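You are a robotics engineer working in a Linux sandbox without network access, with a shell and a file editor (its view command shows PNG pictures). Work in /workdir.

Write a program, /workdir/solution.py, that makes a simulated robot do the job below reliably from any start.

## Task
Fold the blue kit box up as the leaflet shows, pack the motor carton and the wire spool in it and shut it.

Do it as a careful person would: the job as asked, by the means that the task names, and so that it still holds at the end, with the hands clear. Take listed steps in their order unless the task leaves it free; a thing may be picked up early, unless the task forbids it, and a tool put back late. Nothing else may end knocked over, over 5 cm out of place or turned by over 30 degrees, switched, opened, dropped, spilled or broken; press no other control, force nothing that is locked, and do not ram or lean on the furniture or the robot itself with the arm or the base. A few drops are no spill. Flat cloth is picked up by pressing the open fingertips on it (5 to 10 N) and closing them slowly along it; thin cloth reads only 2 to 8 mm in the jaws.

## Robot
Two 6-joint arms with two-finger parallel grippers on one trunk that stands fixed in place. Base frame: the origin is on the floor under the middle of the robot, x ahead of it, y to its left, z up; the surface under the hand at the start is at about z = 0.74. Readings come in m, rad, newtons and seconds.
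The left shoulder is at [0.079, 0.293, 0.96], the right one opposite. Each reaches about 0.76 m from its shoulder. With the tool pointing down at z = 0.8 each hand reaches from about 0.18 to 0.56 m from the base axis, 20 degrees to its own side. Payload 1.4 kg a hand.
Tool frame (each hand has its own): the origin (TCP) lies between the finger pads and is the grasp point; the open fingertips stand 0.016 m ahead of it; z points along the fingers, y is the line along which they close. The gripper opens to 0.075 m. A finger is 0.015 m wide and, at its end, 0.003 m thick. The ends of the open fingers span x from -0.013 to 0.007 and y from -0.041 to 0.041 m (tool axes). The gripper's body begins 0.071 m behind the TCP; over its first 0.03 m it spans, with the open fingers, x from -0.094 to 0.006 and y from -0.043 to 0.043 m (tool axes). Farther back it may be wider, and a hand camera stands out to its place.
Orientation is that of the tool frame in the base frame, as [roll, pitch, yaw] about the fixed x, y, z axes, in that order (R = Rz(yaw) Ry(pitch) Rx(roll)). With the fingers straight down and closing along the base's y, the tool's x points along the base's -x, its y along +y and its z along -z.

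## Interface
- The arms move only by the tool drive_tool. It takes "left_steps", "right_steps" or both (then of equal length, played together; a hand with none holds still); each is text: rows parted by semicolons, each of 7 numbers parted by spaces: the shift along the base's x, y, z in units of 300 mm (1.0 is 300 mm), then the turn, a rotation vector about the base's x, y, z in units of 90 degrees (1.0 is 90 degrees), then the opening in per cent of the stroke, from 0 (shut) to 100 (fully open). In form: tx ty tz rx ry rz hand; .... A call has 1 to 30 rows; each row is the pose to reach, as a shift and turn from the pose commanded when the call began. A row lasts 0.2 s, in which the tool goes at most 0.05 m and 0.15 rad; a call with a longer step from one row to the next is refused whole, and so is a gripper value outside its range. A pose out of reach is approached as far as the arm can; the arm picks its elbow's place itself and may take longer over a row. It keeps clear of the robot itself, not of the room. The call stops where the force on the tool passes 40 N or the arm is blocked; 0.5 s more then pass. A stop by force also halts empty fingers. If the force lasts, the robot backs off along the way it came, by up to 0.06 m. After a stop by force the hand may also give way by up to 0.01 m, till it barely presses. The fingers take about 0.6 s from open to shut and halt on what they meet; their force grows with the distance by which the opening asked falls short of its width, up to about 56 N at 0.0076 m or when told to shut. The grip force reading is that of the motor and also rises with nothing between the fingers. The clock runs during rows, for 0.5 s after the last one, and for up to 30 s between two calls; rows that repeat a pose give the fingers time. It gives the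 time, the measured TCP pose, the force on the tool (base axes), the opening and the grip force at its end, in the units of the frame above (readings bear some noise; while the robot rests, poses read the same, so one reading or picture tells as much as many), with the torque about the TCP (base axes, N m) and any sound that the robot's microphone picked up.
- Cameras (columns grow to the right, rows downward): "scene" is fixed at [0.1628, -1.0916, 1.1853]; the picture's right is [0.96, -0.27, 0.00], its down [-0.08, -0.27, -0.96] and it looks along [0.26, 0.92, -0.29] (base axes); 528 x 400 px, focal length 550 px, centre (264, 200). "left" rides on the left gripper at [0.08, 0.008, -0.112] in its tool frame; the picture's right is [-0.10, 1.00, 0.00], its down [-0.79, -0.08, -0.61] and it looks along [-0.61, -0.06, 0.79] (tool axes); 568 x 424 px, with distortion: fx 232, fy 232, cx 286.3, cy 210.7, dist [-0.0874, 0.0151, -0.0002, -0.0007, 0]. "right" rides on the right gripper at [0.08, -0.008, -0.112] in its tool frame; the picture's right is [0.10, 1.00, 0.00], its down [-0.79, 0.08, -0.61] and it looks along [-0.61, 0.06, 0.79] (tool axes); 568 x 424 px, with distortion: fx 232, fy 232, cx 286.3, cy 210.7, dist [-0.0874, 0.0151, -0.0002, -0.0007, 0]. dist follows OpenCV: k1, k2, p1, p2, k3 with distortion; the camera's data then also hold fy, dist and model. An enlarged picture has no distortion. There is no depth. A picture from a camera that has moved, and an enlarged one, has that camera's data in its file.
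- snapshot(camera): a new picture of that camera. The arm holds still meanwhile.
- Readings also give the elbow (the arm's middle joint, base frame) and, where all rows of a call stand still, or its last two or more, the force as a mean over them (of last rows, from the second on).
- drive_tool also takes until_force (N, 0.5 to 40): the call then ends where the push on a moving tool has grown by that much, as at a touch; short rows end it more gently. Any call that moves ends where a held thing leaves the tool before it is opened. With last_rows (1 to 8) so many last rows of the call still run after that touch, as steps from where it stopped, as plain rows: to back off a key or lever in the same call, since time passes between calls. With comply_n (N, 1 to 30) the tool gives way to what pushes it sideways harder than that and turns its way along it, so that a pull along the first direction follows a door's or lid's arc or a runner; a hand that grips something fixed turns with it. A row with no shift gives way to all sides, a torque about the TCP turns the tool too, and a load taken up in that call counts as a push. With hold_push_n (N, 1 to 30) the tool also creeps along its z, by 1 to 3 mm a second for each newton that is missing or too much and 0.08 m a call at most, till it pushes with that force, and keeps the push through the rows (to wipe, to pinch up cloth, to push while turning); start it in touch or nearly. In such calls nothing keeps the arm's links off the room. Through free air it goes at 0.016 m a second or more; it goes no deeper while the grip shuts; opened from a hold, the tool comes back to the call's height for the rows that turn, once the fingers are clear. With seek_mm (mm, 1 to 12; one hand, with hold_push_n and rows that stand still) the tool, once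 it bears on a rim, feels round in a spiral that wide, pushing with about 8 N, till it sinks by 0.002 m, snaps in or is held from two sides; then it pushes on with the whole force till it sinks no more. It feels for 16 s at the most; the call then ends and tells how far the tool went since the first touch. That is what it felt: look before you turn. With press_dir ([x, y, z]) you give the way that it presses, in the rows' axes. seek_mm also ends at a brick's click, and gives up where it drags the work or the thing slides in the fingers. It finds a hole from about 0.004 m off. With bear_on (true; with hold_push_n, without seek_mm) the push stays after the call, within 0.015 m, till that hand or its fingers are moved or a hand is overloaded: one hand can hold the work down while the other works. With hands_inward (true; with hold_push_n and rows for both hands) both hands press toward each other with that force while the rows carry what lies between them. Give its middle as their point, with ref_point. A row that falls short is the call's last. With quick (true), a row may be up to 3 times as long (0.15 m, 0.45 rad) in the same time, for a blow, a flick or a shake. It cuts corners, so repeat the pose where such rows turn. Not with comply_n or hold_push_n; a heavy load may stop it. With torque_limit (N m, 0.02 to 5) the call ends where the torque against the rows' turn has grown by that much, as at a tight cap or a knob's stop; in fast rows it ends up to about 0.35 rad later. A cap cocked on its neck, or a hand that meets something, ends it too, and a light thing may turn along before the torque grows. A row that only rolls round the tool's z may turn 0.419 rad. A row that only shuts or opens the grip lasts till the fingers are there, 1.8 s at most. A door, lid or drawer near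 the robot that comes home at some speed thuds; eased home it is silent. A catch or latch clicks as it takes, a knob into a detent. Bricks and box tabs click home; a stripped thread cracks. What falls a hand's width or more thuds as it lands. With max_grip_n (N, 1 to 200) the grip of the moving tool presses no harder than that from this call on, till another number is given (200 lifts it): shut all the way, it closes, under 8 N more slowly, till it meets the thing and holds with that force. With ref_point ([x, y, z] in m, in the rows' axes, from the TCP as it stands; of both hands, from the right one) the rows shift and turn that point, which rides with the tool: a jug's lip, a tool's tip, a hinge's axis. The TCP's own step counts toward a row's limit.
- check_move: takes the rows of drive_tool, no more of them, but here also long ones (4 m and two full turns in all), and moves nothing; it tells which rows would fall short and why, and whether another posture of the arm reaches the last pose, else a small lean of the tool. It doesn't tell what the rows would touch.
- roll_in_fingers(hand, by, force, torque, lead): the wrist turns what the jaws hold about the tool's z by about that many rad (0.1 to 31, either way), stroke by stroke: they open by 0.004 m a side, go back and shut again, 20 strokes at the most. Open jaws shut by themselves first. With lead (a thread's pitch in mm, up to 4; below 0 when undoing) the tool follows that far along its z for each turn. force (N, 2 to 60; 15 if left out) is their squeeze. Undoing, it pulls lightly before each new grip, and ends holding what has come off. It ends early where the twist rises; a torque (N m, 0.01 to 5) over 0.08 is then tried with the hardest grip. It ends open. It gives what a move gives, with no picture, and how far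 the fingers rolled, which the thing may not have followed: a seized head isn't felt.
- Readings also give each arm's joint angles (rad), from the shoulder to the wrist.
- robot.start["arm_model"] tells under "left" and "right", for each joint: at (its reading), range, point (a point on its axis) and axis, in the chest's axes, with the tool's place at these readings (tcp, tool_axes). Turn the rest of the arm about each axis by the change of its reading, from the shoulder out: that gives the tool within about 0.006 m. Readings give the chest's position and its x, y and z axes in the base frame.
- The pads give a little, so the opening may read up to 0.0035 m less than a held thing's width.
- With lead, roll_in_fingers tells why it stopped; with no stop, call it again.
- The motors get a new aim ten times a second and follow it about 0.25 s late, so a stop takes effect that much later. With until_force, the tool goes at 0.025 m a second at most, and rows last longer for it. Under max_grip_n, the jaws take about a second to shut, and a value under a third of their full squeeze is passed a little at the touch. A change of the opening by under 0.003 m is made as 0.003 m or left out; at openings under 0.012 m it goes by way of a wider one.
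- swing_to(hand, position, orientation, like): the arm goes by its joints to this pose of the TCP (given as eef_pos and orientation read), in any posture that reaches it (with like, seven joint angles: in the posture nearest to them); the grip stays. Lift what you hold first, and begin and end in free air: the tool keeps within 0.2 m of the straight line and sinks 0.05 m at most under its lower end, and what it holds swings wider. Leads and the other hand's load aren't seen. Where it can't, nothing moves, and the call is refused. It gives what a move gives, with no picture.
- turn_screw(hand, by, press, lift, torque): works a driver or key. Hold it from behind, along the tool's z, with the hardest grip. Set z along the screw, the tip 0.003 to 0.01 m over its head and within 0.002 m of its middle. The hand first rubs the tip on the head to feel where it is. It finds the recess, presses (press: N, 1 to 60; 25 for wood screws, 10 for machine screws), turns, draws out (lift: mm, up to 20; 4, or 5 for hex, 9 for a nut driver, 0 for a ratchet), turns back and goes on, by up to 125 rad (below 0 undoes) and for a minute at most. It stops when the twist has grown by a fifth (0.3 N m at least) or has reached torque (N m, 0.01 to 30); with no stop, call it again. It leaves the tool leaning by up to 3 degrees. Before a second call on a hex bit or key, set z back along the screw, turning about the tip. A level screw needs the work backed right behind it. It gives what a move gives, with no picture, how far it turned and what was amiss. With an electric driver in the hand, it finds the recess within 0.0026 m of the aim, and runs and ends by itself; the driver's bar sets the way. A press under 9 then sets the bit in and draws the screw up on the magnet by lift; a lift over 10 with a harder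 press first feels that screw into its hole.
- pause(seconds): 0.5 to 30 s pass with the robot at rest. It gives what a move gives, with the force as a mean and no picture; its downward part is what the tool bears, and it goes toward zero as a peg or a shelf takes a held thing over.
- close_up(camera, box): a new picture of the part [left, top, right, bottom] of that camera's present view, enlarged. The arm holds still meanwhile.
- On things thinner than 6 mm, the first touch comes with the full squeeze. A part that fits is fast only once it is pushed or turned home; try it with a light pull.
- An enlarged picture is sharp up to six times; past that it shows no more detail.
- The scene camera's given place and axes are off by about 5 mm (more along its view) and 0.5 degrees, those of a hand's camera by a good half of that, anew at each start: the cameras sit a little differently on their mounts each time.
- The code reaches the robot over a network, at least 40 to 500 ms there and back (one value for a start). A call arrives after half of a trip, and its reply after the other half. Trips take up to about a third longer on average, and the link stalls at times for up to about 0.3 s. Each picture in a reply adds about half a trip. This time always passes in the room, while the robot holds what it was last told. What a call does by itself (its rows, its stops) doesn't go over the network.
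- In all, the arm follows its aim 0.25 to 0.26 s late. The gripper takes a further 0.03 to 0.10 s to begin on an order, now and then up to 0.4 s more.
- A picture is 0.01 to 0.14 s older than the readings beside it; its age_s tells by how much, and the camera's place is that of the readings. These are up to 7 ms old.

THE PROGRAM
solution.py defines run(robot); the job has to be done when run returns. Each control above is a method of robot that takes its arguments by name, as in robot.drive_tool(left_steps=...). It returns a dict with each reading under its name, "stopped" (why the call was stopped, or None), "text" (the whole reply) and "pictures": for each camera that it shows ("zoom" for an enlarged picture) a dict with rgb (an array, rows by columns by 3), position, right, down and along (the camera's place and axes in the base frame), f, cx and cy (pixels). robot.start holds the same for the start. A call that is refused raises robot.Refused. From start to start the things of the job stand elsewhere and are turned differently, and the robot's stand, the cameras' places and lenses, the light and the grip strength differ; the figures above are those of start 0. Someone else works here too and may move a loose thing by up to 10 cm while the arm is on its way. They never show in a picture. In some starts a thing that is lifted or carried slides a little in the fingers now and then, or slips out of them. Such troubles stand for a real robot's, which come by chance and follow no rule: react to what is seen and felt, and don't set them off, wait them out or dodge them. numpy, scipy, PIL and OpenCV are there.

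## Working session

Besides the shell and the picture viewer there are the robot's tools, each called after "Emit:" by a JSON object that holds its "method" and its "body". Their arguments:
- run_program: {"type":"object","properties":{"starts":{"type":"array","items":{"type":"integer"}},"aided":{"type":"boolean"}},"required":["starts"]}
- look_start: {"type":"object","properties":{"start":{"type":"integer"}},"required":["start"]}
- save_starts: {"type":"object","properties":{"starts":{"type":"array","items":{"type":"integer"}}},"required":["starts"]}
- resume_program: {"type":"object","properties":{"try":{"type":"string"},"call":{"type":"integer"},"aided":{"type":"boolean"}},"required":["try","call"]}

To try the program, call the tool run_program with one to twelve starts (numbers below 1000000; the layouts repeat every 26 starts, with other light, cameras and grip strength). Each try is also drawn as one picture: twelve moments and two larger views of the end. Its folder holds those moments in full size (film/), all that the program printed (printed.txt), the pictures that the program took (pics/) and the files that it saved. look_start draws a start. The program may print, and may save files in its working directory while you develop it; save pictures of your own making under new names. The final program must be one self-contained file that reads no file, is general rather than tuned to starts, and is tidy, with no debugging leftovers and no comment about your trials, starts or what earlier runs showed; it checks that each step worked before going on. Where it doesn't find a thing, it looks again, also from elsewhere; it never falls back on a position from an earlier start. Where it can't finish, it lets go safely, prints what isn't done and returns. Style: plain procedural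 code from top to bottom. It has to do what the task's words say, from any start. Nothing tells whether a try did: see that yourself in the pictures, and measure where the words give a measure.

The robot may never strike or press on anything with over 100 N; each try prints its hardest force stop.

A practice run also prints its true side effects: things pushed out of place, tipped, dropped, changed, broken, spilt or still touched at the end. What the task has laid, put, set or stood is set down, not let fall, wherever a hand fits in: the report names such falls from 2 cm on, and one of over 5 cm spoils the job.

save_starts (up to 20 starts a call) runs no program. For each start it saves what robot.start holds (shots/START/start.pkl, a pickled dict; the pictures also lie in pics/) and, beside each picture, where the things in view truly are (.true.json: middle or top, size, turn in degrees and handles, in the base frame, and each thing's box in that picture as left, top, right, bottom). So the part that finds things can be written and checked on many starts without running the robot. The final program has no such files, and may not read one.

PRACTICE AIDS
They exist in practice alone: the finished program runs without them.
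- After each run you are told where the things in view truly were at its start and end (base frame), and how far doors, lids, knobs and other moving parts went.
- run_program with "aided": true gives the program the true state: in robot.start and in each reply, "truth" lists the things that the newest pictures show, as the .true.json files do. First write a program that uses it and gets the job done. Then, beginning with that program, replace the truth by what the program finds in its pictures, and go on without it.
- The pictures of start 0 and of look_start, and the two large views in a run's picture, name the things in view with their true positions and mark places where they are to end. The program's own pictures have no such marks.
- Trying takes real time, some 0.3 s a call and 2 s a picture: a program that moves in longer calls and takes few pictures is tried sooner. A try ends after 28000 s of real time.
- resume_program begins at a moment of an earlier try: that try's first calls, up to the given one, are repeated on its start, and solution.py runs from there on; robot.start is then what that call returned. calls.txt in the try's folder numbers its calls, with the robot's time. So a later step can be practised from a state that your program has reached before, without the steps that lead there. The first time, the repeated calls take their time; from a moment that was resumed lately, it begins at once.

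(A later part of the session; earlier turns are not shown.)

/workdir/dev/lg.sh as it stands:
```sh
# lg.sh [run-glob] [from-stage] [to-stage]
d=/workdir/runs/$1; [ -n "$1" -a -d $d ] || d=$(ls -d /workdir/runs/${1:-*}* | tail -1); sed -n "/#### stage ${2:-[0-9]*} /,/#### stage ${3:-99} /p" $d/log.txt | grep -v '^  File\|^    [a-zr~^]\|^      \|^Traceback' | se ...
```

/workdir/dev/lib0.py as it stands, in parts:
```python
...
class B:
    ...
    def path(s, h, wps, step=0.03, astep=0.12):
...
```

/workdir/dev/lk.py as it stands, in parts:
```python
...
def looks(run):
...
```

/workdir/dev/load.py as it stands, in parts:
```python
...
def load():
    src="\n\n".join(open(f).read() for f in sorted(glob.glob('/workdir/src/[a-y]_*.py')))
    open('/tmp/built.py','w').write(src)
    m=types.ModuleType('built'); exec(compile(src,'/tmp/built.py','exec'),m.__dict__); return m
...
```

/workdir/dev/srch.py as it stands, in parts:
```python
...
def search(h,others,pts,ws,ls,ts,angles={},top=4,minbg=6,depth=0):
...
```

```bash
cd /workdir; cat dev/harness.py; sh dev/lg.sh 087_start4 23; ls runs/087_start4 runs/087_start4/film
```

```text
# ---- dev harness
import pickle, time, sys, traceback
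np.set_printoptions(precision=1, suppress=True, linewidth=220)
_LOG = open('log.txt', 'w'); _T = {}; _N = [0]
_SH = {'left side':'sL','right side':'sR','left front ear':'feL','right front ear':'feR','left back ear':'beL','right back ear':'beR','front':'fr','top':'top','inner':'in','back':'bk','flap':'flap','lid':'lid','left wing':'wL','right wing':'wR'}
_TN = {'front wall':'front','wall top':'top','inner wall':'inner','back wall':'back','lid flap':'flap','left lid wing':'left wing','right lid wing':'right wing'}
def say(*a): print(*a, file=_LOG, flush=True)
class _Robot:
    def __init__(s, r): s.r = r; s.start = r.start; s.Refused = r.Refused; s.up(r.start)
    def up(s, rep):
        for t in rep.get('truth', []): _T[t['name']] = t
        _T['fresh'] = [t['name'] for t in rep.get('truth', [])]
    def __getattr__(s, k):
        def f(**kw):
            _N[0] += 1; rep = getattr(s.r, k)(**kw); s.up(rep)
            if k == 'drive_tool':
                odd = [l for l in rep['text'].split('\n') if ': [' not in l and not l.startswith(('time','left_','right_','truth','stops so far'))] + ([rep['stopped'][:90]] if rep['stopped'] and 'stopped in' not in rep['text'] else [])
                if odd: say('   !', _N[0], ' | '.join(odd)[:200])
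            return rep
        return f
def _true():
    A = {_TN.get(k[13:], k[13:]): t['now'] for k, t in _T.items() if k != 'fresh' and 'now' in t and k in _T['fresh']}
    t = _T.get('blue kit box')
    return (None, A, 0) if t is None else (np.r_[np.array(t['centre'][:2]) * 1e3, wrap(t['yaw'] + 90)], A, t['tilt'])
def _state():
    p, A, tilt = _true()
    if p is None: return ''
    d = p - S.state[-3:] - getattr(S, 'off', 0); d[:2] = (box_frame()[0].T @ np.r_[d[:2], 0])[:2]
    last = getattr(S, 'lastA', {}); ch = {k: a for k, a in A.items() if abs(a - last.get(k, 0)) >= 1.5}; S.lastA = {**last, **ch}
    return 'box(%.0f,%.0f,%.0f,t%.0f) ' % (*d, tilt) + ' '.join('%s=%.0f' % (_SH[k], a) for k, a in ch.items())
sys.path.insert(0, '/workdir/dev'); from coll import clearance
def _gap():
    g = clearance(forward, joints(LEFT), joints(RIGHT)); return 'GAP %.0f' % g if g < 0 else ''
_mt = move_together
def move_together(paths, **o):
    low = {h: min(inverse(h, *motor_pose(h, p, joints(h))[0][:2], joints(h))[1] for p in ps[-1:] + ps[:1]) for h, ps in paths.items()}
    ok = _mt(paths, **o)
    for h, ps in paths.items():
        say(' ', _N[0], HAND[h][0], '%.0f %.0f %.0f' % tuple(ps[-1][0]), '> %.0f %.0f %.0f' % tuple(fingertip(h)[0]), 'b%.0f,%.0f,%.0f' % tuple(box_frame()[0].T @ S.arm[h].bias) if length(S.arm[h].bias) > 0 else '',
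            'F%.0f,%.0f,%.0f' % tuple(box_frame()[0].T @ reading(h, 'force')), 'g%.0f' % jaw_gap(h), _state(), '' if ok else 'CUT', 'REACH %.2f' % low[h] if low[h] < 0.04 else '', _gap())
    return ok
_tr = travel
def travel(h, pose, **o):
    mg = inverse(h, *motor_pose(h, pose)[0][:2])[1]; ok = _tr(h, pose, **o)
    say(' ', _N[0], HAND[h][0], 'travel %.0f %.0f %.0f' % tuple(pose[0]), '> %.0f %.0f %.0f' % tuple(fingertip(h)[0]), _state(), '' if ok else 'CUT', 'REACH %.2f' % mg if mg < 0.04 else '', _gap())
    return ok
_dr = drive; _CALLS = open('calls.pkl', 'wb')
def drive(*a, **o):
    ok = _dr(*a, **o); pickle.dump((_N[0], pickle.dumps({k: v for k, v in vars(S).items() if k != 'robot'})), _CALLS); _CALLS.flush(); return ok
_sj = set_jaws
def set_jaws(h, gap, *a, **o):
    ok = _sj(h, gap, *a, **o); say(' ', _N[0], HAND[h][0], 'jaws %.0f > %.1f' % (gap, jaw_gap(h)), _state()); return ok
_mb = match_box; _F = []
def match_box(*a):
    f = _mb(*a); _F.append('%d/%.2f%s' % (f.count, f.quality, '' if f.trusted else '?')); return f
_lk = look
def look(h, *unknown, **o):
    _F.clear(); n = _N[0] + 1; keep = {k: v for k, v in vars(S).items() if k != 'robot'}
    keep = pickle.dumps((keep, h, unknown, o, n)); t0 = time.process_time()
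    ok = _lk(h, *unknown, **o); p, A, tilt = _true(); e = ''
    pickle.dump((keep, p, A), _LOOKS); _LOOKS.flush()
    if p is not None:
        if o.get('moved') == 0.1: S.off = p - S.state[-3:]
        e = 'err %s ' % (S.state[-3:] - p + getattr(S, 'off', 0)) + ' '.join('%s %.0f/%.0f' % (_SH[k], S.angles[k], a) for k, a in A.items() if abs(S.angles[k] - a) > 3 or k in unknown)
    else: e = ' '.join('%s %.0f' % (_SH[k], S.angles[k]) for k in unknown)
    say('LOOK', n, HAND[h][0], *_F, 'ok' if ok else 'FAILED', S.state[-3:], e, 'cpu%.1f' % (time.process_time() - t0))
    return ok
_fi = find_item
def find_item(h, name, *a):
    r = _fi(h, name, *a); t = _T.get('motor carton' if name == 'carton' else 'wire spool')
    say('ITEM', _N[0], name, r, '%.2f c%.2f' % (S.match[0], S.match[4]), 'true %s z%.0f t%s' % (np.r_[np.array(t['centre'][:2]) * 1e3, t['yaw']] - getattr(S, 'off', 0), t['centre'][2] * 1e3, t['tilt']) if t else '')
    return r
def zoom(point=(0, 0, 30), size=350):
    c = S.scene; d = to_base((np.array(point, float), np.eye(3), 0))[0] / 1e3 - c['position']; z = d @ c['along']
    u = c['cx'] + c['f'] * (d @ c['right']) / z; v = c['cy'] + c['f'] * (d @ c['down']) / z; w = c['f'] * size / 1e3 / z / 2; hh = w * 400 / 528
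    S.robot.close_up(camera='scene', box=[int(max(0, u - w)), int(max(0, v - hh)), int(min(528, u + w)), int(min(400, v + hh))])
_LOOKS = open('looks.pkl', 'wb')
def run(robot):
    r = _Robot(robot); first = 0; t0 = time.time()
    if RESUME:
        if RESUME[1] > 40:
            f = open('/workdir/runs/%s/calls.pkl' % RESUME[0], 'rb')
            while _N[0] != RESUME[1]: _N[0], keep = pickle.load(f)
            keep = pickle.loads(keep); first = STOP - 1; STEPS[first] = ('exp', exp)
        else: keep, first, _N[0] = pickle.load(open('/workdir/runs/%s/stage%02d.pkl' % RESUME, 'rb'))
        vars(S).update(keep); S.robot = r
        if not hasattr(S, 'locked'):
            S.locked = {'base'}
            if S.clicks: S.angles.update({'front': 90, 'top': 80, 'inner': 99, 'left side': 90, 'right side': 90, 'left front ear': 90, 'right front ear': 90}); S.locked |= {'front', 'top', 'inner', 'left side', 'right side', 'left front ear', 'right front ear'}
        for a in S.arm.values(): vars(a).setdefault('push', np.zeros(3)); vars(a).setdefault('adrift', True)
        S.reply = {**S.reply, **{k: v for k, v in robot.start.items() if k.startswith(('left', 'right'))}}
    else:
        begin(r); S.scene = {k: v for k, v in robot.start['pictures']['scene'].items() if k != 'rgb'}
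        S.reply = {k: v for k, v in S.reply.items() if k != 'pictures'}
    summary = []
    for number, (text, step) in list(enumerate(STEPS))[first:STOP]:
        pickle.dump(({k: v for k, v in vars(S).items() if k != 'robot'}, number, _N[0]), open('stage%02d.pkl' % number, 'wb'))
        say('#### stage', number, text, 'call', _N[0], 'top %.1f' % _true()[1].get('top', 0), 'time', S.reply['time'], 'real %.0f' % (time.time() - t0)); tries = [0]
        def counted():
            tries[0] += 1
            if tries[0] > 1: say('#### again', number, 'call', _N[0])
            if tries[0] > TRIES: raise Unfinished('dev limit')
            return step()
        try: done = attempt(counted)
        except Exception as e:
            say(traceback.format_exc()); print('stage', number, repr(e)[:150]); done = False
        if tries[0] > 1: summary.append('%d x%d' % (number, tries[0]))
        if not done: print('FAILED stage', number, text, 'call', _N[0]); break
    else:
        number += 1
        pickle.dump(({k: v for k, v in vars(S).items() if k != 'robot'}, number, _N[0]), open('stage%02d.pkl' % number, 'wb'))
    say('#### end', number, 'call', _N[0], 'time', S.reply['time'], 'real %.0f' % (time.time() - t0))
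    print('end', number, 'calls', _N[0], 'retries', summary)
#### stage 23 shut the lid call 522 top 89.2 time 995.2 real 621
 523 r travel -107 6 106 > -109 4 109  
LOOK 524 r 174/0.61 73/0.29? ok [420.6 -57.7 55.2] err [-0.3 1.9 0.1] top 84/89 in 95/90 beR 92/84 bk 14/13 flap 63/70 cpu2.8
 525 r travel -251 -64 150 > -249 -61 147  
 526 r travel -73 10 100 > -73 8 102  
 527 r -73 10 15 > -72 8 18 F-1,0,1 g40  
 528 r -73 10 15 > -73 10 15 b-2,2,-3 F1,-0,1 g40  
 529 r jaws 0 > 9.1  in=91
 530 r -73 10 17 > -74 12 15 F-1,0,-1 g9 box(-2,-1,-0,t1) 
 531 r -49 -54 17 > -49 -50 16 F-5,3,0 g9 box(9,-5,48,t1) 
 532 r -73 10 1 > -72 11 13 F-1,2,5 g9  
 533 r -72 11 13 > -72 11 13 F1,-1,-0 g9  
 534 r jaws 40 > 39.8  top=87
 535 r -71 11 97 > -71 12 95 F-0,-0,-1 g40  
 536 r travel -68 83 106 > -68 81 105  
LOOK 537 r 274/0.78 ok [431.7 -52.7 103.3] err [1.8 1. 0.3] top 84/87 in 95/92 bk 14/13 cpu1.3
 538 r travel -100 10 86 > -99 11 90 box(-1,2,-0,t0) 
 539 r -93 10 14 > -96 6 19 F-1,-3,0 g0 box(-1,2,-0,t0) 
 540 r -85 10 6 > -85 8 10 F-0,2,1 g0 box(-1,2,-0,t0) 
 541 r -85 10 6 > -85 9 7 b0,2,-3 F0,1,0 g0 box(-1,2,-0,t0) 
 542 l travel 342 10 151 > 342 10 153 box(-1,2,-0,t0) 
 543 l 247 10 21 > 248 10 21 F0,-2,-2 g0 box(-1,2,-0,t0) 
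 544 l 79 10 132 > 84 11 132 F4,5,-1 g0 box(-6,1,-0,t0) bk=80 lid=11 
 545 l -4 10 84 > 13 8 101 F7,4,6 g0 box(-13,-3,-2,t0) bk=91 lid=43 
 546 r -120 10 100 > -121 9 103 F1,1,-0 g0 box(-21,-4,-1,t0) beR=92 wL=84 
 547 l 5 10 81 > 7 7 101 F3,1,6 g0 box(-21,-4,-1,t0) 
 548 l 5 10 81 > 5 8 99 b-0,0,-17 F1,-4,11 g0 box(-21,-4,-1,t0) wL=81 
 549 l 5 10 81 > 4 8 97 b-0,0,-30 F3,-1,16 g0 box(-21,-4,-1,t0) beR=96 beL=98 wL=77 
 550 l 5 10 81 > 4 8 97 b0,0,-30 F5,-0,14 g0 box(-21,-4,-1,t0) 
 551 l 4 8 160 > 6 9 157 F3,2,-2 g0 box(-60,-3,1,t0) bk=74 sL=89 lid=29 
 552 l travel 376 18 150 > 376 18 149 box(-60,-3,1,t0) beR=86 bk=47 beL=95 lid=22 
 553 r travel -67 84 106 > -67 83 105 box(-60,-3,1,t0) 
LOOK 554 r 65/0.25? 30/0.12? FAILED [433.9 -61.6 103.3] err [-17. 58. -0.7] top 84/87 in 95/92 bk 90/47 lid 92/22 wL 84/76 flap 87/70 cpu2.4
 555 r travel -117 95 104 > -115 96 102 box(-60,-3,1,t0) 
LOOK 556 r 62/0.21? 18/0.31? FAILED [433.9 -61.6 103.3] err [-17. 58. -0.7] top 84/87 in 95/92 bk 90/47 lid 92/22 wL 84/76 cpu2.9
 557 r travel -42 106 164 > -43 106 163 box(-60,-3,1,t0) 
LOOK 558 r 58/0.16? 12/0.06? FAILED [433.9 -61.6 103.3] err [-17. 58. -0.7] top 84/87 in 95/92 bk 90/47 wR 88/84 lid 92/22 wL 84/76 flap 87/70 cpu2.2
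 559 r travel -67 84 106 > -66 87 107 box(-60,-3,1,t0) 
LOOK 560 r 64/0.20? 23/0.09? FAILED [433.9 -61.6 103.3] err [-17. 58. -0.7] top 84/87 in 95/92 bk 52/47 lid 46/22 wL 84/76 cpu2.7
 561 r travel -117 95 104 > -117 95 102 box(-60,-3,1,t0) 
LOOK 562 r 64/0.21? 24/0.18? FAILED [433.9 -61.6 103.3] err [-17. 58. -0.7] top 84/87 in 95/92 bk 52/47 lid 46/22 wL 84/76 cpu3.1
 563 r travel -42 106 164 > -43 106 161 box(-60,-3,1,t0) 
LOOK 564 r 58/0.13? 26/0.07? FAILED [433.9 -61.6 103.3] err [-17. 58. -0.7] top 84/87 in 95/92 bk 52/47 wR 88/84 lid 46/22 wL 84/76 cpu2.6
 565 r travel -208 156 150 > -205 155 149 box(-60,-3,1,t0) 
 566 l 377 19 159 > 377 20 156 F-1,-0,-1 g0 box(-60,-3,1,t0) 
 567 r -205 155 159 > -205 155 158 F-0,1,-2 g0 box(-60,-3,1,t0) 
#### again 23 call 567
 568 r travel -67 84 106 > -69 81 108 box(-60,-3,1,t0) 
LOOK 569 r 67/0.23? 14/0.05? FAILED [433.9 -61.6 103.3] err [-17. 58. -0.7] top 84/87 in 95/92 bk 52/47 lid 46/22 wL 84/76 cpu2.3
 570 r travel -117 95 104 > -114 95 102 box(-60,-3,1,t0) 
LOOK 571 r 62/0.20? 144/0.43? FAILED [433.9 -61.6 103.3] err [-17. 58. -0.7] top 84/87 in 95/92 bk 52/47 lid 46/22 wL 84/76 cpu2.5
 572 r travel -42 106 164 > -43 105 161 box(-60,-3,1,t0) 
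LOOK 573 r 59/0.14? 22/0.06? FAILED [433.9 -61.6 103.3] err [-17. 58. -0.7] top 84/87 in 95/92 bk 52/47 wR 88/84 lid 46/22 wL 84/76 cpu3.0
 574 r travel -67 84 106 > -66 85 106 box(-60,-3,1,t0) 
LOOK 575 r 56/0.17? 23/0.10? FAILED [433.9 -61.6 103.3] err [-17. 58. -0.7] top 84/87 in 95/92 bk 52/47 lid 46/22 wL 84/76 cpu0.5
 576 r travel -117 95 104 > -116 95 102 box(-60,-3,1,t0) 
LOOK 577 r 52/0.16? 20/0.30? FAILED [433.9 -61.6 103.3] err [-17. 58. -0.7] top 84/87 in 95/92 bk 52/47 lid 46/22 wL 84/76 cpu0.4
 578 r travel -42 106 164 > -43 106 161 box(-60,-3,1,t0) 
LOOK 579 r 58/0.13? 40/0.13? FAILED [433.9 -61.6 103.3] err [-17. 58. -0.7] top 84/87 in 95/92 bk 52/47 wR 88/84 lid 46/22 wL 84/76 cpu0.4
<run_path>.Unfinished: the box is not to be seen

#### end 23 call 579 time 1115.3 real 724
runs/087_start4:
calls.pkl
calls.txt
film
film.png
log.txt
looks.pkl
pics
printed.txt
solution.py
stage00.pkl
stage01.pkl
stage02.pkl
stage03.pkl
stage04.pkl
stage05.pkl
stage06.pkl
stage07.pkl
stage08.pkl
stage09.pkl
stage10.pkl
stage11.pkl
stage12.pkl
stage13.pkl
stage14.pkl
stage15.pkl
stage16.pkl
stage17.pkl
stage18.pkl
stage19.pkl
stage20.pkl
stage21.pkl
stage22.pkl
stage23.pkl

runs/087_start4/film:
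00_0s.png
01_34s.png
02_79s.png
03_119s.png
04_170s.png
05_246s.png
06_389s.png
07_541s.png
08_671s.png
09_787s.png
10_971s.png
11_1116s.png
```

```bash
cd /workdir; sh dev/lg.sh 087_start4 17 20; sh dev/lg.sh 086_start0 17 20
```

```text
#### stage 17 fold the left wing call 414 top 93.0 time 779.8 real 455
 415 l travel 240 107 159 > 239 108 159 box(-2,0,-0,t0) REACH -0.09 
 416 l 186 107 106 > 187 105 109 F2,-1,2 g46 box(-2,0,-0,t0) 
 417 l 186 107 106 > 185 108 105 b-1,2,-2 F0,-0,1 g46 box(-2,0,-0,t0) 
 418 l jaws 0 > 2.1 box(-2,0,-0,t0) lid=7 wL=13
 420 l 180 61 113 > 178 62 112 b-1,2,-2 F2,3,0 g3  bk=40 lid=1 wL=146 flap=-18 
 421 l 169 83 123 > 168 82 123 b-1,2,-2 F1,2,3 g2 box(-2,-1,1,t0) bk=38 lid=4 wL=91 flap=-7 
 422 l 168 82 123 > 168 82 123 F1,-0,0 g2 box(-2,-1,1,t0) 
 423 l jaws 24 > 23.9 box(-2,-1,1,t0) lid=2 wL=85
 424 l 218 82 171 > 218 84 169 F-0,0,-2 g24 box(-2,-1,1,t0) 
 425 l travel 197 47 196 > 198 46 196 box(-2,-1,1,t0) 
LOOK 426 l 293/0.78 ok [434.3 -56.8 102.5] err [-0.6 1.9 -0.6] top 84/93 in 95/88 lid -2/2 wL 85/85 cpu0.9
#### stage 18 fold the right wing call 426 top 92.9 time 811.7 real 486
 427 l travel 249 -107 148 > 248 -106 149  
 428 l 192 -107 100 > 193 -109 103 F-0,-0,0 g40  
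 429 l 192 -107 100 > 191 -106 99 b-1,2,-3 F-0,3,1 g40  
 430 l jaws 0 > 2.1 box(-2,-0,1,t0) lid=-1
 432 l 186 -61 107 > 192 -58 101 b-1,2,-3 F2,-4,3 g3 box(-1,1,1,t1) beR=84 wR=145 lid=4 flap=-17 REACH -0.06 
 433 l 176 -83 118 > 180 -81 115 b-1,2,-3 F2,3,1 g2 box(-0,-1,-0,t1) wR=90 lid=-0 flap=-7 REACH 0.04 
 434 l 180 -81 115 > 181 -81 115 F1,-0,0 g2 box(-0,-1,-0,t1) 
 435 l jaws 24 > 23.9  wR=85
 436 l 233 -81 161 > 233 -79 157 F-1,-0,-1 g24  
 437 l travel 197 46 196 > 197 44 194  
LOOK 438 l 277/0.80 ok [433.9 -55.8 102. ] err [-1.1 0.9 -0.1] top 84/93 in 95/88 lid -4/-0 cpu0.9
#### stage 19 fold the lid's flap call 438 top 92.9 time 840.6 real 512
 439 l travel 295 43 159 > 293 44 159  
 440 l 236 25 126 > 236 24 128 F1,1,1 g40  
 441 l jaws 0 > 2.1  flap=-9
 442 l 266 25 17 > 266 26 20 F1,3,2 g2 box(-3,-0,0,t0) flap=78 
 443 l 254 25 10 > 255 27 16 F2,2,2 g2 box(-2,-1,0,t0) bk=0 flap=124 
 444 l 194 25 154 > 196 26 156 F2,1,0 g2 box(-2,-1,0,t0) lid=6 flap=69 
 445 l 242 25 99 > 243 24 99 F-2,-2,1 g2 box(-2,-1,0,t0) lid=4 flap=73 
 446 l 243 24 99 > 244 25 98 F0,-1,0 g2 box(-2,-1,0,t0) 
 447 l jaws 24 > 24.2 box(-2,-1,0,t0) lid=2 flap=70
 448 l 233 43 166 > 234 44 162 F0,-1,-2 g24 box(-2,-1,0,t0) 
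 449 l travel 197 47 166 > 196 48 164 box(-2,-1,0,t0) 
LOOK 450 l 275/0.79? 277/0.81? FAILED [433.9 -55.8 102. ] err [-1.1 1.9 -0.1] top 84/93 in 95/88 lid 6/2 flap 69/70 cpu3.5
 451 l travel 246 36 164 > 247 37 163 box(-2,-1,0,t0) 
LOOK 452 l 165/0.77 ok [433.8 -56.7 101.8] err [-1.1 1. -0.3] top 84/93 in 95/88 beL 87/95 flap 70/70 cpu1.6
#### stage 20 turn the box for packing call 452 top 92.8 time 876.1 real 548
#### stage 17 fold the left wing call 490 top 79.4 time 850.6 real 571
 491 l travel 243 107 156 > 241 106 157  REACH -0.14 
 492 l 188 107 104 > 188 106 107 F2,-0,3 g46  
 493 l jaws 0 > 1.9  wL=14
 495 l 182 61 111 > 182 62 111 F2,3,2 g2 box(-1,-2,0,t0) wL=147 lid=-0 flap=-18 
 496 l 172 83 121 > 174 81 120 F-0,2,-1 g2 box(-0,-3,0,t0) wL=92 flap=-7 
 497 l 174 81 120 > 174 81 120 F-1,1,-0 g2 box(-0,-3,0,t0) 
 498 l jaws 24 > 24.0 box(-0,-3,0,t0) wL=85
 499 l 225 81 168 > 226 83 164 F-1,-0,-1 g24 box(-0,-3,0,t0) 
 500 l travel 197 46 196 > 199 46 196 box(-0,-3,0,t0) 
LOOK 501 l 220/0.62 221/0.63 ok [431.5 -57.1 102.7] err [-1.6 -0.6 0.2] wL 88/85 cpu2.0
#### stage 18 fold the right wing call 501 top 79.2 time 879.0 real 596
 502 l travel 247 -107 151 > 244 -106 152 box(0,-2,-0,t0) 
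 503 l 191 -107 101 > 191 -110 105 F0,-2,2 g40 box(0,-2,-0,t0) 
 504 l 191 -107 101 > 189 -106 101 b-0,2,-4 F-1,3,1 g40 box(0,-2,-0,t0) 
 505 l jaws 0 > 1.9 box(0,-2,-0,t0) 
 507 l 184 -61 108 > 190 -55 103 b-0,2,-4 F2,-4,3 g2  lid=4 wR=146 flap=-18 REACH -0.11 
 508 l 175 -83 119 > 178 -81 116 b-0,2,-4 F3,5,1 g2  lid=0 wR=91 flap=-7 REACH -0.02 
 509 l 178 -81 116 > 178 -81 116 F2,0,-0 g2  
 510 l jaws 24 > 24.0  wR=85
 511 l 230 -80 162 > 229 -80 159 F-1,1,-1 g24  
 512 l travel 197 46 196 > 198 43 195  
LOOK 513 l 211/0.68? 210/0.68? FAILED [431.5 -57.1 102.7] err [-0.6 -1.6 0.2] cpu1.9
 514 l travel 247 34 194 > 245 34 192  
LOOK 515 l 107/0.63 111/0.65 ok [433.1 -58.8 103. ] err [ 1. -3.3 0.4] cpu1.8
#### stage 19 fold the lid's flap call 515 top 79.1 time 910.5 real 628
 516 l travel 293 43 162 > 292 43 163 box(3,0,-0,t0) bk=39 
 517 l 236 25 127 > 236 22 129 F1,-0,2 g40 box(3,0,-0,t0) 
 518 l 236 25 127 > 235 26 125 b-1,2,-2 F0,-0,1 g40 box(3,0,-0,t0) 
 519 l jaws 0 > 2.2 box(3,0,-0,t0) 
 520 l 266 25 17 > 268 24 18 F3,2,2 g2 box(3,0,-0,t0) flap=79 
 521 l 251 25 7 > 256 23 14 F3,1,2 g2 box(3,-1,-0,t0) bk=1 flap=139 
 522 l 192 25 153 > 193 24 155 F2,1,-1 g2 box(3,-1,-0,t0) lid=5 flap=73 REACH -0.01 
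 523 l 240 25 99 > 241 23 100 F-2,-2,-0 g2 box(3,-1,-0,t0) flap=79 
 524 l 241 23 100 > 242 24 99 F-1,1,-0 g2 box(3,-1,-0,t0) lid=4 
 525 l jaws 24 > 24.0 box(3,-1,-0,t0) lid=1
 526 l 221 42 164 > 223 42 162 F3,2,-1 g24 box(3,-1,-0,t0) 
 527 l travel 197 45 166 > 197 46 166 box(3,-1,-0,t0) 
LOOK 528 l 228/0.70? 226/0.69? FAILED [433.1 -58.8 103. ] err [-0. -3.3 0.4] lid 6/1 flap 77/79 cpu3.6
 529 l travel 247 34 164 > 247 34 163 box(3,-1,-0,t0) 
LOOK 530 l 171/0.71 ok [429.9 -56.8 102.2] err [-3.3 -1.3 -0.4] beL 85/95 flap 79/79 cpu1.8
#### stage 20 turn the box for packing call 530 top 79.0 time 946.6 real 662
```

```bash
cd /workdir; sh dev/lg.sh 086_start0 23; sh dev/lg.sh 087_start6 23 | head -50
```

```text
#### stage 23 shut the lid call 606 top 89.6 time 1063.1 real 722
 607 r travel -107 5 106 > -108 2 108 box(-1,-2,-0,t0) 
LOOK 608 r 157/0.54 160/0.55 ok [419.1 -60.5 54.9] err [-1. 2. 0.3] top 77/90 in 102/90 bk 12/13 beR 96/86 flap 74/79 cpu2.2
 609 r travel -247 -65 150 > -247 -64 147 box(-1,-2,-0,t0) 
 610 r travel -73 10 100 > -76 8 101 box(-1,-2,-0,t0) 
 611 r -73 10 15 > -73 8 16 F0,0,1 g40 box(-1,-2,-0,t0) 
 612 r jaws 0 > 8.9 box(-2,-3,-0,t0) in=91
 613 r -73 10 17 > -75 9 14 F-1,0,-1 g9 box(-1,-2,-0,t0) 
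 614 r -46 -54 17 > -47 -53 16 F-5,3,-1 g9 box(11,-7,48,t1) 
 615 r -73 10 1 > -74 10 12 F-0,3,5 g9  
 616 r -74 10 12 > -74 10 13 F1,-3,-0 g9  
 617 r jaws 40 > 40.0  top=87
 618 r -74 10 97 > -75 13 94 F-0,5,0 g40  
 619 r travel -68 83 106 > -69 83 106  
LOOK 620 r 258/0.72 ok [432.3 -54.7 102.9] err [1.1 0.8 0.4] top 77/87 in 102/92 bk 14/13 flap 83/79 cpu1.1
 621 r travel -62 10 119 > -62 11 121  
 622 r -62 10 52 > -62 10 53 F-1,-2,0 g0  
 623 r -62 10 44 > -67 12 37 F1,-0,24 g0 box(-1,2,-0,t0) top=91 in=89 
 625 r -67 12 100 > -65 12 97 F1,3,-0 g0 box(-1,2,-0,t0) top=90 bk=13 
SEAT top 87.2 > 89.6
 626 r travel -100 10 86 > -102 11 83 box(-1,2,-0,t0) 
 627 r -93 10 14 > -93 8 16 F-0,2,1 g0 box(-1,2,-0,t0) 
 628 r -85 10 6 > -85 9 8 F-0,0,1 g0 box(-1,2,-0,t0) 
 629 r -85 10 6 > -85 10 6 b0,1,-2 F0,0,1 g0 box(-1,2,-0,t0) 
 630 l travel 342 10 151 > 342 9 153 box(-1,2,-0,t0) 
 631 l 247 10 21 > 249 10 20 F1,0,0 g0 box(-1,2,-0,t0) 
 632 l 79 10 132 > 83 10 134 F-0,-3,-1 g0 box(-6,0,-0,t0) bk=79 lid=10 
 633 l -4 10 84 > 4 9 87 F5,2,1 g0 box(-7,1,-0,t0) bk=91 wL=87 lid=57 wR=87 
 634 r -120 10 100 > -117 11 101 F3,7,1 g0 box(-2,1,-0,t0) beR=90 
 635 l 5 10 81 > 6 9 84 F-3,-2,2 g0 box(-3,1,-0,t0) lid=60 
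 636 r -70 10 112 > -72 10 108 F-1,-6,-1 g0 box(-3,1,-0,t0) 
 637 r -67 10 102 > -70 10 101 F0,2,1 g0 box(-3,1,-0,t0) 
 638 r -63 10 96 > -65 10 97 F-1,-2,1 g0 box(-3,1,-0,t0) flap=83 
 639 r -57 10 93 > -62 10 94 F-1,-2,1 g0 box(-2,1,-0,t0) flap=93 
 640 r -57 10 93 > -59 9 91 b4,0,-1 F-2,-1,0 g0 box(-2,1,-0,t0) flap=100 
 641 l 4 10 79 > 6 9 83 F1,-0,1 g0 box(-2,1,-0,t0) flap=102 
 641 r -60 10 83 > -59 8 86 b4,0,-1 F-1,2,1 g0 box(-2,1,-0,t0) 
 642 l 4 10 78 > 5 9 83 b0,0,-4 F-1,-3,1 g0 box(-2,1,-0,t0) lid=62 
 642 r -60 10 83 > -60 10 83 b3,1,-3 F-1,3,2 g0 box(-2,1,-0,t0) 
 643 l 4 10 78 > 5 9 80 b0,0,-8 F1,-1,2 g0  lid=64 
 643 r -60 10 81 > -59 10 81 b3,2,-4 F-2,1,2 g0  
 644 l 2 10 75 > 3 9 75 b0,0,-10 F-2,-2,2 g0  bk=88 lid=69 
 644 r -61 10 77 > -60 9 75 b3,1,-4 F-2,-3,1 g0  
 645 l 1 10 71 > 1 9 70 b0,0,-9 F2,1,2 g0  lid=73 flap=100 
 645 r -63 10 68 > -63 11 68 b2,2,-2 F-1,1,0 g0  
 646 l -1 10 66 > -1 9 65 b0,0,-9 F-1,1,1 g0  lid=78 flap=97 
 646 r -64 10 61 > -65 10 60 b2,1,-2 F-1,1,1 g0  
 647 l -2 10 60 > -2 9 60 b0,0,-8 F1,0,1 g0  lid=80 
 647 r -66 10 54 > -66 10 54 b2,1,-2 F-1,-1,1 g0  
 648 r -121 10 114 > -119 11 110 F1,1,-1 g0  flap=94 
 649 l -3 10 49 > -4 9 42 b0,0,-8 F-0,-0,3 g0  bk=90 lid=92 flap=88 
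 650 l -4 10 44 > -4 9 40 F0,-1,7 g0  
 651 l -4 9 160 > -5 10 163 F6,6,-2 g0  
 652 l travel 373 20 150 > 371 20 149  
 653 r travel -68 83 106 > -70 82 106  
LOOK 654 r 181/0.81 ok [432.6 -60.3 103.3] err [-0.6 0.2 0.7] top 77/90 in 102/90 lid 94/92 cpu1.3
 655 r travel -67 84 106 > -68 83 105  
LOOK 656 r 100/0.47? 11/0.05? FAILED [432.6 -60.3 103.3] err [-0.6 0.2 0.7] top 77/90 in 102/90 bk 52/90 lid 46/92 flap 80/88 cpu2.3
 657 r travel -117 95 104 > -115 97 102  
LOOK 658 r 102/0.43? 98/0.40? FAILED [432.6 -60.3 103.3] err [-0.6 0.2 0.7] top 77/90 in 102/90 bk 52/90 lid 46/92 flap 80/88 cpu2.2
 659 r travel -42 106 164 > -44 105 162  
LOOK 660 r 119/0.34? 24/0.10? FAILED [432.6 -60.3 103.3] err [-0.6 0.2 0.7] top 77/90 in 102/90 bk 52/90 lid 46/92 flap 80/88 cpu2.5
 661 r travel -210 155 150 > -209 155 149  
#### end 24 call 661 time 1160.7 real 782
#### stage 23 shut the lid call 549 top 88.1 time 973.0 real 626
 550 r travel -107 5 106 > -109 1 108 box(-2,0,0,t0) 
LOOK 551 r 175/0.61 177/0.62 ok [422.8 -61.4 54.9] err [ 0.8 1.3 -0.1] in 95/91 top 84/88 bk 15/13 beR 92/89 cpu3.1
 552 r travel -249 -61 150 > -247 -59 149 box(-2,-0,0,t0) 
 553 r travel -73 10 100 > -77 8 102 box(-2,-0,0,t0) 
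 554 r -73 10 15 > -74 9 18 F-1,-1,2 g40 box(-2,-0,0,t0) 
 555 r -73 10 15 > -73 10 15 b1,1,-3 F-1,-0,1 g40 box(-2,-0,0,t0) 
 556 r jaws 0 > 8.9  in=93
 557 r -73 10 17 > -74 11 14 F-0,0,-0 g9  
 558 r -47 -50 17 > -47 -48 17 F-5,3,-1 g9 box(8,-0,48,t1) 
 559 r -73 10 1 > -72 10 14 F0,-0,7 g9 box(1,2,0,t0) 
 560 r -72 10 14 > -72 10 15 F0,-1,-1 g9 box(1,2,0,t0) 
 561 r jaws 40 > 40.0 box(1,2,0,t0) top=86
 562 r -71 10 99 > -72 12 95 F-1,5,-2 g40 box(1,2,0,t0) 
 563 r travel -68 83 106 > -67 83 104 box(1,2,0,t0) 
LOOK 564 r 300/0.84 ok [430.6 -54.5 103.5] err [2.5 0.2 0.5] bk 13/13 cpu1.2
 565 r travel -100 10 86 > -99 7 92 box(0,3,-1,t0) 
 566 r -93 10 14 > -97 6 18 F-0,0,2 g0 box(0,3,-1,t0) 
 567 r -85 10 6 > -86 7 10 F-1,0,-2 g0 box(0,3,-1,t0) 
 568 r -85 10 6 > -85 10 5 b1,2,-4 F-0,-1,0 g0 box(0,3,-1,t0) 
 569 l travel 342 10 151 > 343 10 153 box(0,3,-1,t0) 
 570 l 247 10 21 > 249 10 21 F1,-3,-4 g0 box(0,3,-1,t0) 
 571 l 79 10 132 > 83 12 133 F3,2,1 g0 box(-5,2,-1,t0) bk=79 lid=10 
 572 l -4 10 84 > 4 11 89 F1,-1,1 g0 box(-5,2,-1,t0) bk=91 lid=57 wL=88 
 573 r -120 10 100 > -121 8 102 F0,1,-1 g0 box(-2,2,-1,t0) beR=91 
 574 l 5 10 81 > 5 11 85 F-5,-4,2 g0 box(-2,1,-1,t0) wR=87 lid=60 
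 575 l 5 10 81 > 5 11 84 b0,0,-4 F-5,-4,2 g0 box(-2,1,-1,t0) 
 576 l 5 10 81 > 4 10 82 b0,-0,-6 F0,-1,2 g0 box(-2,1,-1,t0) lid=62 
 577 r -72 10 109 > -76 11 106 F-2,-5,-1 g0 box(-2,1,-1,t0) 
 578 r -68 10 99 > -71 10 101 F-2,-3,0 g0 box(-2,1,-1,t0) 
 579 r -68 10 99 > -69 10 99 b3,0,-2 F-1,-2,-0 g0 box(-2,1,-1,t0) 
 580 r -64 10 94 > -66 10 95 b3,0,-2 F-1,-0,1 g0 box(-1,2,-1,t0) flap=79 
 581 r -64 10 94 > -65 10 93 b5,1,-3 F-2,-2,1 g0 box(-1,2,-1,t0) lid=64 flap=83 
 582 r -58 10 90 > -60 9 90 b5,1,-3 F-2,-1,1 g0  bk=88 lid=66 flap=93 
 583 l 3 10 77 > 5 10 79 b0,-0,-6 F1,1,1 g0  bk=86 lid=71 
 583 r -60 10 81 > -61 8 82 b5,1,-3 F-2,1,0 g0  
 584 l 2 10 75 > 4 10 74 b0,-0,-8 F2,0,1 g0 box(2,1,-1,t0) beL=92 lid=76 
 584 r -62 10 76 > -60 10 75 b5,2,-4 F-2,1,1 g0 box(2,1,-1,t0) 
 585 l 0 10 70 > 4 10 68 b0,-0,-7 F1,0,1 g0 box(4,2,-1,t0) beL=90 lid=80 flap=88 
 585 r -63 10 67 > -60 11 66 b5,2,-3 F-0,1,1 g0 box(4,2,-1,t0) 
 586 l -1 10 65 > 3 10 66 b0,-0,-5 F3,1,2 g0 box(4,2,-1,t0) 
 586 r -65 10 59 > -63 12 59 b3,2,-3 F1,5,1 g0 box(4,2,-1,t0) 
 587 l -2 10 62 > 2 11 66 b0,-0,-7 F4,1,3 g0 box(4,2,-1,t0) 
 587 r -65 10 57 > -63 11 56 b2,0,-3 F-1,2,1 g0 box(4,2,-1,t0) 
 588 l -2 10 62 > 2 11 66 b0,-0,-10 F3,0,6 g0 box(4,2,-1,t0) 
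 588 r -65 10 57 > -64 9 55 b1,-1,-2 F1,4,1 g0 box(4,2,-1,t0) 
 589 l -2 10 62 > 2 11 66 b0,-0,-14 F3,-0,6 g0 box(4,2,-1,t0) 
 589 r -65 10 56 > -65 9 56 b0,-0,-1 F1,0,1 g0 box(4,2,-1,t0) 
 590 l -2 10 62 > 2 11 66 b0,-0,-18 F3,0,8 g0 box(4,2,-1,t0) 
 590 r -65 10 56 > -65 9 55 b-0,0,-1 F1,1,0 g0 box(4,2,-1,t0) 
```

View /workdir/runs/087_start4/film.png

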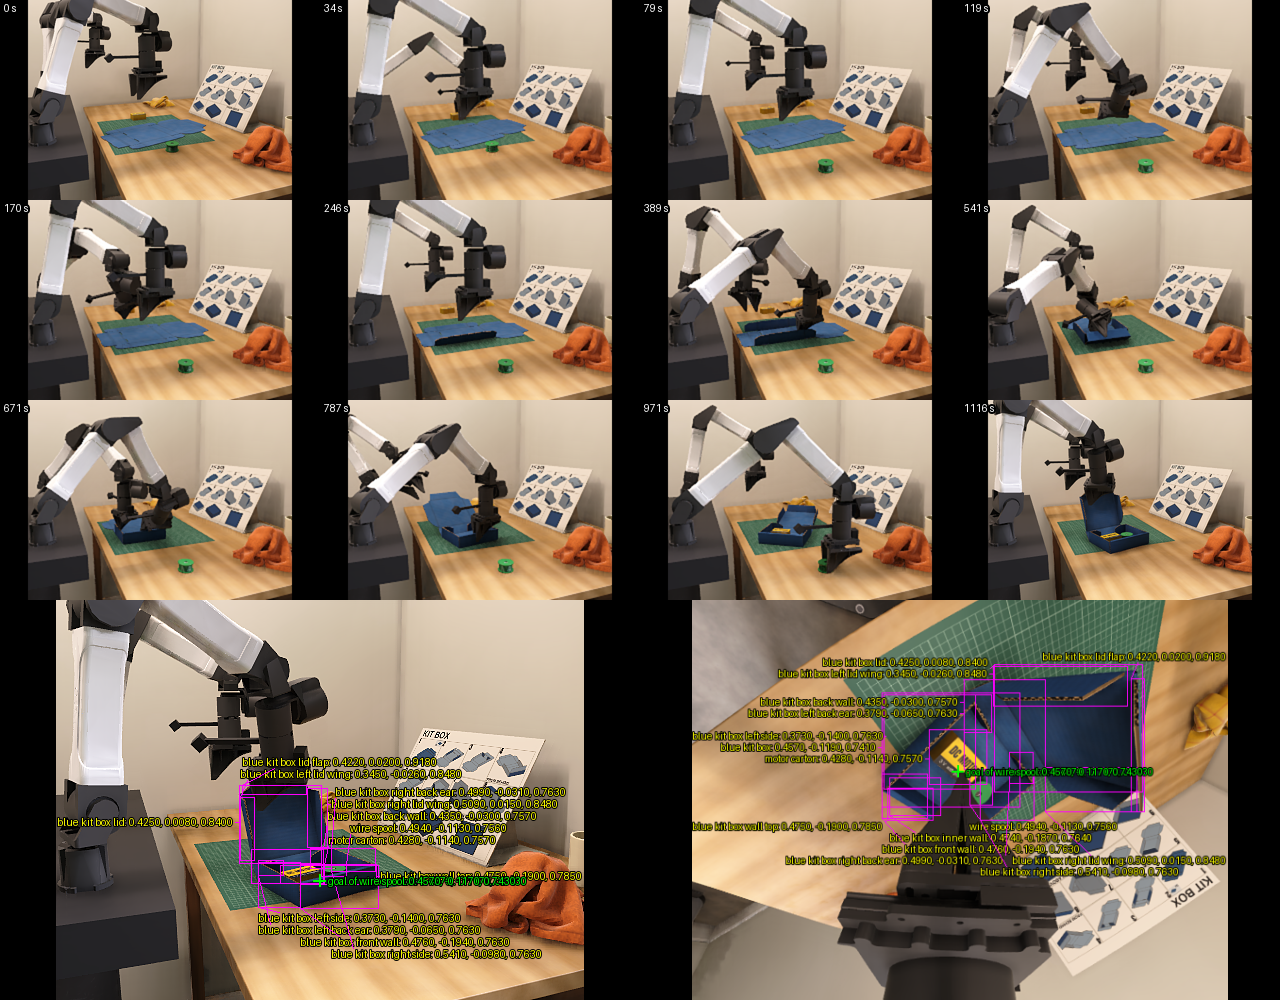

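```bash
cd /workdir; cat > dev/ang.py <<'E'
import sys,glob,pickle,re
sys.path.insert(0,'/workdir')
from types import SimpleNamespace
SH = {'left side':'sL','right side':'sR','left front ear':'feL','right front ear':'feR','left back ear':'beL','right back ear':'beR','front':'fr','top':'top','inner':'in','back':'bk','flap':'flap','lid':'lid','left wing':'wL','right wing':'wR'}
stage=int(sys.argv[1])
for pat in sys.argv[2:]:
  for d in sorted(glob.glob('runs/%s*'%pat)):
    try: log=open(d+'/log.txt').read()
    except: continue
    m=re.search(r'#### stage %d .*? call (\d+)'%stage,log)
    if not m: continue
    c=int(m.group(1)); f=open(d+'/looks.pkl','rb'); best=None
    while True:
        try: keep,p,A=pickle.load(f)
        except EOFError: break
        n=pickle.loads(keep)[4]
        if A: best=(n,A)
        if n>c and A: break
    print(d[5:],best[0],' '.join('%s=%.1f'%(SH[k],best[1][k]) for k in SH if k in best[1]))
E
python dev/ang.py 23 085 086 087
```

```text
086_start0 608 sL=89.9 sR=89.3 feL=89.5 feR=89.5 beL=94.7 beR=86.5 fr=89.3 top=89.6 in=89.5 bk=12.9 flap=79.3 wL=85.3
086_start20 597 sL=91.1 sR=90.3 feL=89.6 feR=89.6 beL=95.2 beR=91.7 fr=89.3 top=92.2 in=86.8 bk=13.2 flap=79.3 wL=86.7
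086_start6 608 sL=90.4 sR=89.7 feL=89.6 feR=89.5 beL=95.3 beR=84.6 fr=89.3 top=92.1 in=86.9 bk=12.2 flap=79.4 wL=85.8
087_start10 568 sL=91.6 sR=89.5 feL=89.6 feR=89.5 beL=96.8 beR=87.5 fr=89.3 top=88.9 in=90.1 bk=13.2 flap=70.6 wL=86.6
087_start12 617 sL=91.3 sR=89.6 feL=89.6 feR=89.5 beL=94.7 beR=89.8 fr=89.3 top=89.3 in=89.7 bk=12.9 flap=70.2 wL=85.1
087_start17 545 sL=91.5 sR=89.5 feL=89.6 feR=89.5 beL=96.2 beR=89.1 fr=89.3 top=87.6 in=91.5 bk=13.1 flap=70.7 wL=87.0
087_start20 582 sL=90.6 sR=89.5 feL=89.6 feR=89.5 beL=94.9 beR=85.1 fr=89.3 top=87.7 in=91.4 bk=13.2 flap=70.5 wL=85.0
087_start4 524 sL=90.7 sR=89.5 feL=89.6 feR=89.5 beL=94.5 beR=83.6 fr=89.3 top=89.2 in=89.9 bk=13.2 flap=70.4 wL=85.1
087_start6 551 sL=90.6 sR=89.6 feL=89.6 feR=89.5 beL=95.0 beR=89.0 fr=89.3 top=88.1 in=91.0 bk=12.9 flap=70.3 wL=85.4
087_start7 558 sL=91.5 sR=89.5 feL=89.6 feR=89.5 beL=95.3 beR=87.5 fr=89.3 top=88.3 in=90.8 bk=14.5 flap=70.9 wL=85.1
087_start9 545 sL=90.6 sR=89.6 feL=89.6 feR=89.5 beL=95.1 beR=86.6 fr=89.3 top=88.4 in=90.6 bk=13.0 flap=70.5 wL=84.7
```

```bash
cd /workdir; python dev/ang.py 9 086 087 | cut -d' ' -f1-6; sh dev/lg.sh 087_start7 8 9; for s in 4 6 7 9 10 12 17 20; do sh dev/lg.sh 087_start$s 17 19 | grep -o 'w[LR]=1[2-7][0-9]' | tr '\n' ' '; echo; done
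```

```text
086_start0 270 sL=84.9 sR=86.2 feL=-8.6 feR=-12.0
086_start10 262 sL=87.0 sR=84.6 feL=-14.3 feR=-7.3
086_start20 280 sL=86.1 sR=86.1 feL=-11.7 feR=-11.3
086_start6 254 sL=86.6 sR=82.0 feL=-13.0 feR=-4.6
086_start7 270 sL=86.3 sR=84.0 feL=-12.5 feR=-5.8
086_start9 248 sL=85.8 sR=81.1 feL=-11.0 feR=-0.7
087_start10 236 sL=89.6 sR=82.2 feL=-34.3 feR=-5.5
087_start12 305 sL=84.3 sR=83.1 feL=-6.2 feR=-9.0
087_start17 239 sL=86.0 sR=81.9 feL=-16.9 feR=-4.1
087_start20 217 sL=81.7 sR=82.0 feL=-4.6 feR=-6.1
087_start4 210 sL=82.1 sR=81.6 feL=-5.3 feR=-3.4
087_start6 230 sL=83.5 sR=83.7 feL=-10.3 feR=-10.5
087_start7 232 sL=85.4 sR=81.0 feL=-15.5 feR=-1.0
087_start9 221 sL=81.7 sR=83.7 feL=-4.8 feR=-10.9
#### stage 8 square the left side call 211 top -0.0 time 312.9 real 185
 212 l travel -90 294 150 > -91 293 148  
 213 r travel -62 -87 106 > -62 -91 110  
LOOK 214 r 195/0.89 ok [406.7 4.1 -2.3] err [-0.9 0.6 -0.2] beR -4/-1 sL 60/58 cpu0.9
 215 r travel 10 -40 78 > 8 -40 80  
 216 r 10 -40 11 > 12 -38 15 F1,1,-0 g0  
 217 r 10 -40 11 > 9 -40 11 b-2,-1,-3 F0,0,-0 g0  
 218 r 10 -40 3 > 5 -44 0 b-2,-1,-3 F1,1,14 g0  
 219 l travel -69 82 106 > -67 85 108  
LOOK 220 l 199/0.90 ok [408. 3.9 -2.2] err [ 0.4 0.4 -0.2] beR -4/-1 cpu0.2
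 221 l travel 0 133 86 > 0 132 89  
 222 l 0 129 34 > 3 130 37 F-3,2,2 g0  
 223 l 0 70 32 > 2 78 43 F-3,5,4 g0  sL=102 
 224 l 0 64 29 > 1 56 32 F-2,2,4 g0  sL=134 
 225 l 0 61 25 > 1 48 24 F-1,7,10 g0  sL=149 feL=-36 beL=-36 
 226 l 0 107 89 > -2 105 85 F-1,0,-2 g0  sL=85 feL=-16 beL=-16 
 227 l travel -89 293 150 > -87 294 149  
 228 r 3 -44 85 > 0 -44 80 F-1,-1,-1 g0  
 229 r travel -63 -87 106 > -62 -87 103  
LOOK 230 r 244/0.92 ok [407.2 3.9 -2.3] err [-0.4 0.4 -0.2] beR -4/-1 cpu0.1
#### stage 9 fold the left front ear in call 230 top -0.0 time 344.8 real 202
wL=146 wR=145 
wL=147 wR=147 
wL=147 wR=148 
wL=146 wR=148 
wL=149 wR=146 
wL=147 wR=147 
wL=149 wR=149 
wL=147 wR=145 
```

```bash
cd /workdir; for s in 13 14 15 16 17; do python dev/ang.py $s 087_start7 087_start4 087_start9| cut -d' ' -f1-11; done; sh dev/lg.sh 087_start7 14 15
```

```text
087_start7 314 sL=85.6 sR=81.1 feL=91.1 feR=91.4 beL=-15.4 beR=-0.9 fr=33.6 top=1.3 in=63.7
087_start4 296 sL=82.3 sR=81.4 feL=91.6 feR=91.2 beL=-5.2 beR=-3.3 fr=36.4 top=1.3 in=62.4
087_start9 305 sL=81.9 sR=83.5 feL=90.7 feR=91.4 beL=-4.7 beR=-10.8 fr=33.5 top=1.3 in=63.7
087_start7 370 sL=88.7 sR=88.7 feL=89.5 feR=89.5 beL=-15.3 fr=89.5 top=77.8 in=101.0 bk=-0.0
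087_start4 352 sL=88.9 sR=88.9 feL=89.5 feR=89.5 beL=-5.1 fr=89.4 top=82.0 in=97.0 bk=-0.0
087_start9 372 sL=88.7 sR=88.7 feL=89.5 feR=89.5 beL=-4.6 fr=89.4 top=78.7 in=100.2 bk=-0.0
087_start7 390 sL=91.8 sR=88.8 feL=89.6 feR=89.5 beL=95.6 fr=89.3 top=84.7 in=94.3 bk=-0.1
087_start4 373 sL=91.0 sR=89.7 feL=89.6 feR=89.5 beL=94.8 fr=89.3 top=92.2 in=86.9 bk=-0.0
087_start9 392 sL=90.8 sR=89.7 feL=89.6 feR=89.5 beL=95.4 fr=89.3 top=92.2 in=86.9 bk=-0.1
087_start7 415 sL=91.7 sR=89.8 feL=89.6 feR=89.5 beL=95.6 fr=89.3 top=93.2 in=85.9 bk=-0.1
087_start4 396 sL=90.9 sR=89.8 feL=89.6 feR=89.5 beL=94.8 fr=89.3 top=93.0 in=86.0 bk=-0.0
087_start9 415 sL=90.8 sR=89.7 feL=89.6 feR=89.5 beL=95.3 fr=89.3 top=92.7 in=86.3 bk=-0.1
087_start7 444 sL=91.6 sR=89.7 feL=89.6 feR=89.5 beL=95.5 beR=87.7 fr=89.4 top=92.4 in=88.2
087_start4 426 sL=90.8 sR=89.6 feL=89.6 feR=89.6 beL=94.6 beR=85.0 fr=89.5 top=92.9 in=87.7
087_start9 445 sL=90.7 sR=89.7 feL=89.6 feR=89.6 beL=95.2 beR=86.7 fr=89.4 top=92.4 in=88.3
#### stage 14 fold the left back ear in call 367 top 77.8 time 579.9 real 359
 369 r travel -87 62 106 > -88 64 103 box(1,6,0,t0) 
LOOK 370 r 286/0.72 ok [413.5 -18.6 88.1] err [ 1. -0.1 0.2] top 84/78 in 95/101 beL -15/-15 cpu1.0
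 371 r travel -62 10 119 > -63 12 120  
 372 r -62 10 52 > -61 8 54 F1,2,1 g0  
 373 r -62 10 44 > -69 12 38 F1,1,24 g0  top=82 in=98 
 374 l travel 83 69 106 > 83 65 109  
LOOK 375 l 292/0.76 ok [412.2 -18. 88.1] err [-0.4 0.5 0.2] in 95/98 cpu0.2
 376 l travel 108 96 96 > 108 97 96  
 377 l 108 96 22 > 108 95 24 F-1,-1,1 g54  
 378 l jaws 0 > 2.2 box(0,7,4,t0) in=96 beL=23
 380 l 39 75 22 > 31 82 22 F-4,-0,0 g2 box(0,7,4,t0) top=84 sL=90 beL=165 
 381 l 71 51 21 > 65 54 21 F-2,-1,1 g2 box(0,7,4,t0) beL=98 
 382 l 65 54 21 > 65 55 21 F0,2,1 g2 box(0,6,4,t0) 
 383 l jaws 24 > 24.0 box(0,6,4,t0) beL=96
 384 l 65 54 91 > 65 55 87 F2,2,-1 g24 box(0,6,4,t0) 
 385 l travel 82 69 106 > 81 69 106 box(0,6,4,t0) 
LOOK 386 l 321/0.79 ok [406.6 -17.6 91.7] err [-0. -0.1 -0.2] beL 94/96 cpu0.9
 387 r -68 12 100 > -66 13 99 F0,-0,-1 g0  in=94 
#### stage 15 fold the right back ear in call 387 top 84.7 time 617.7 real 387
```

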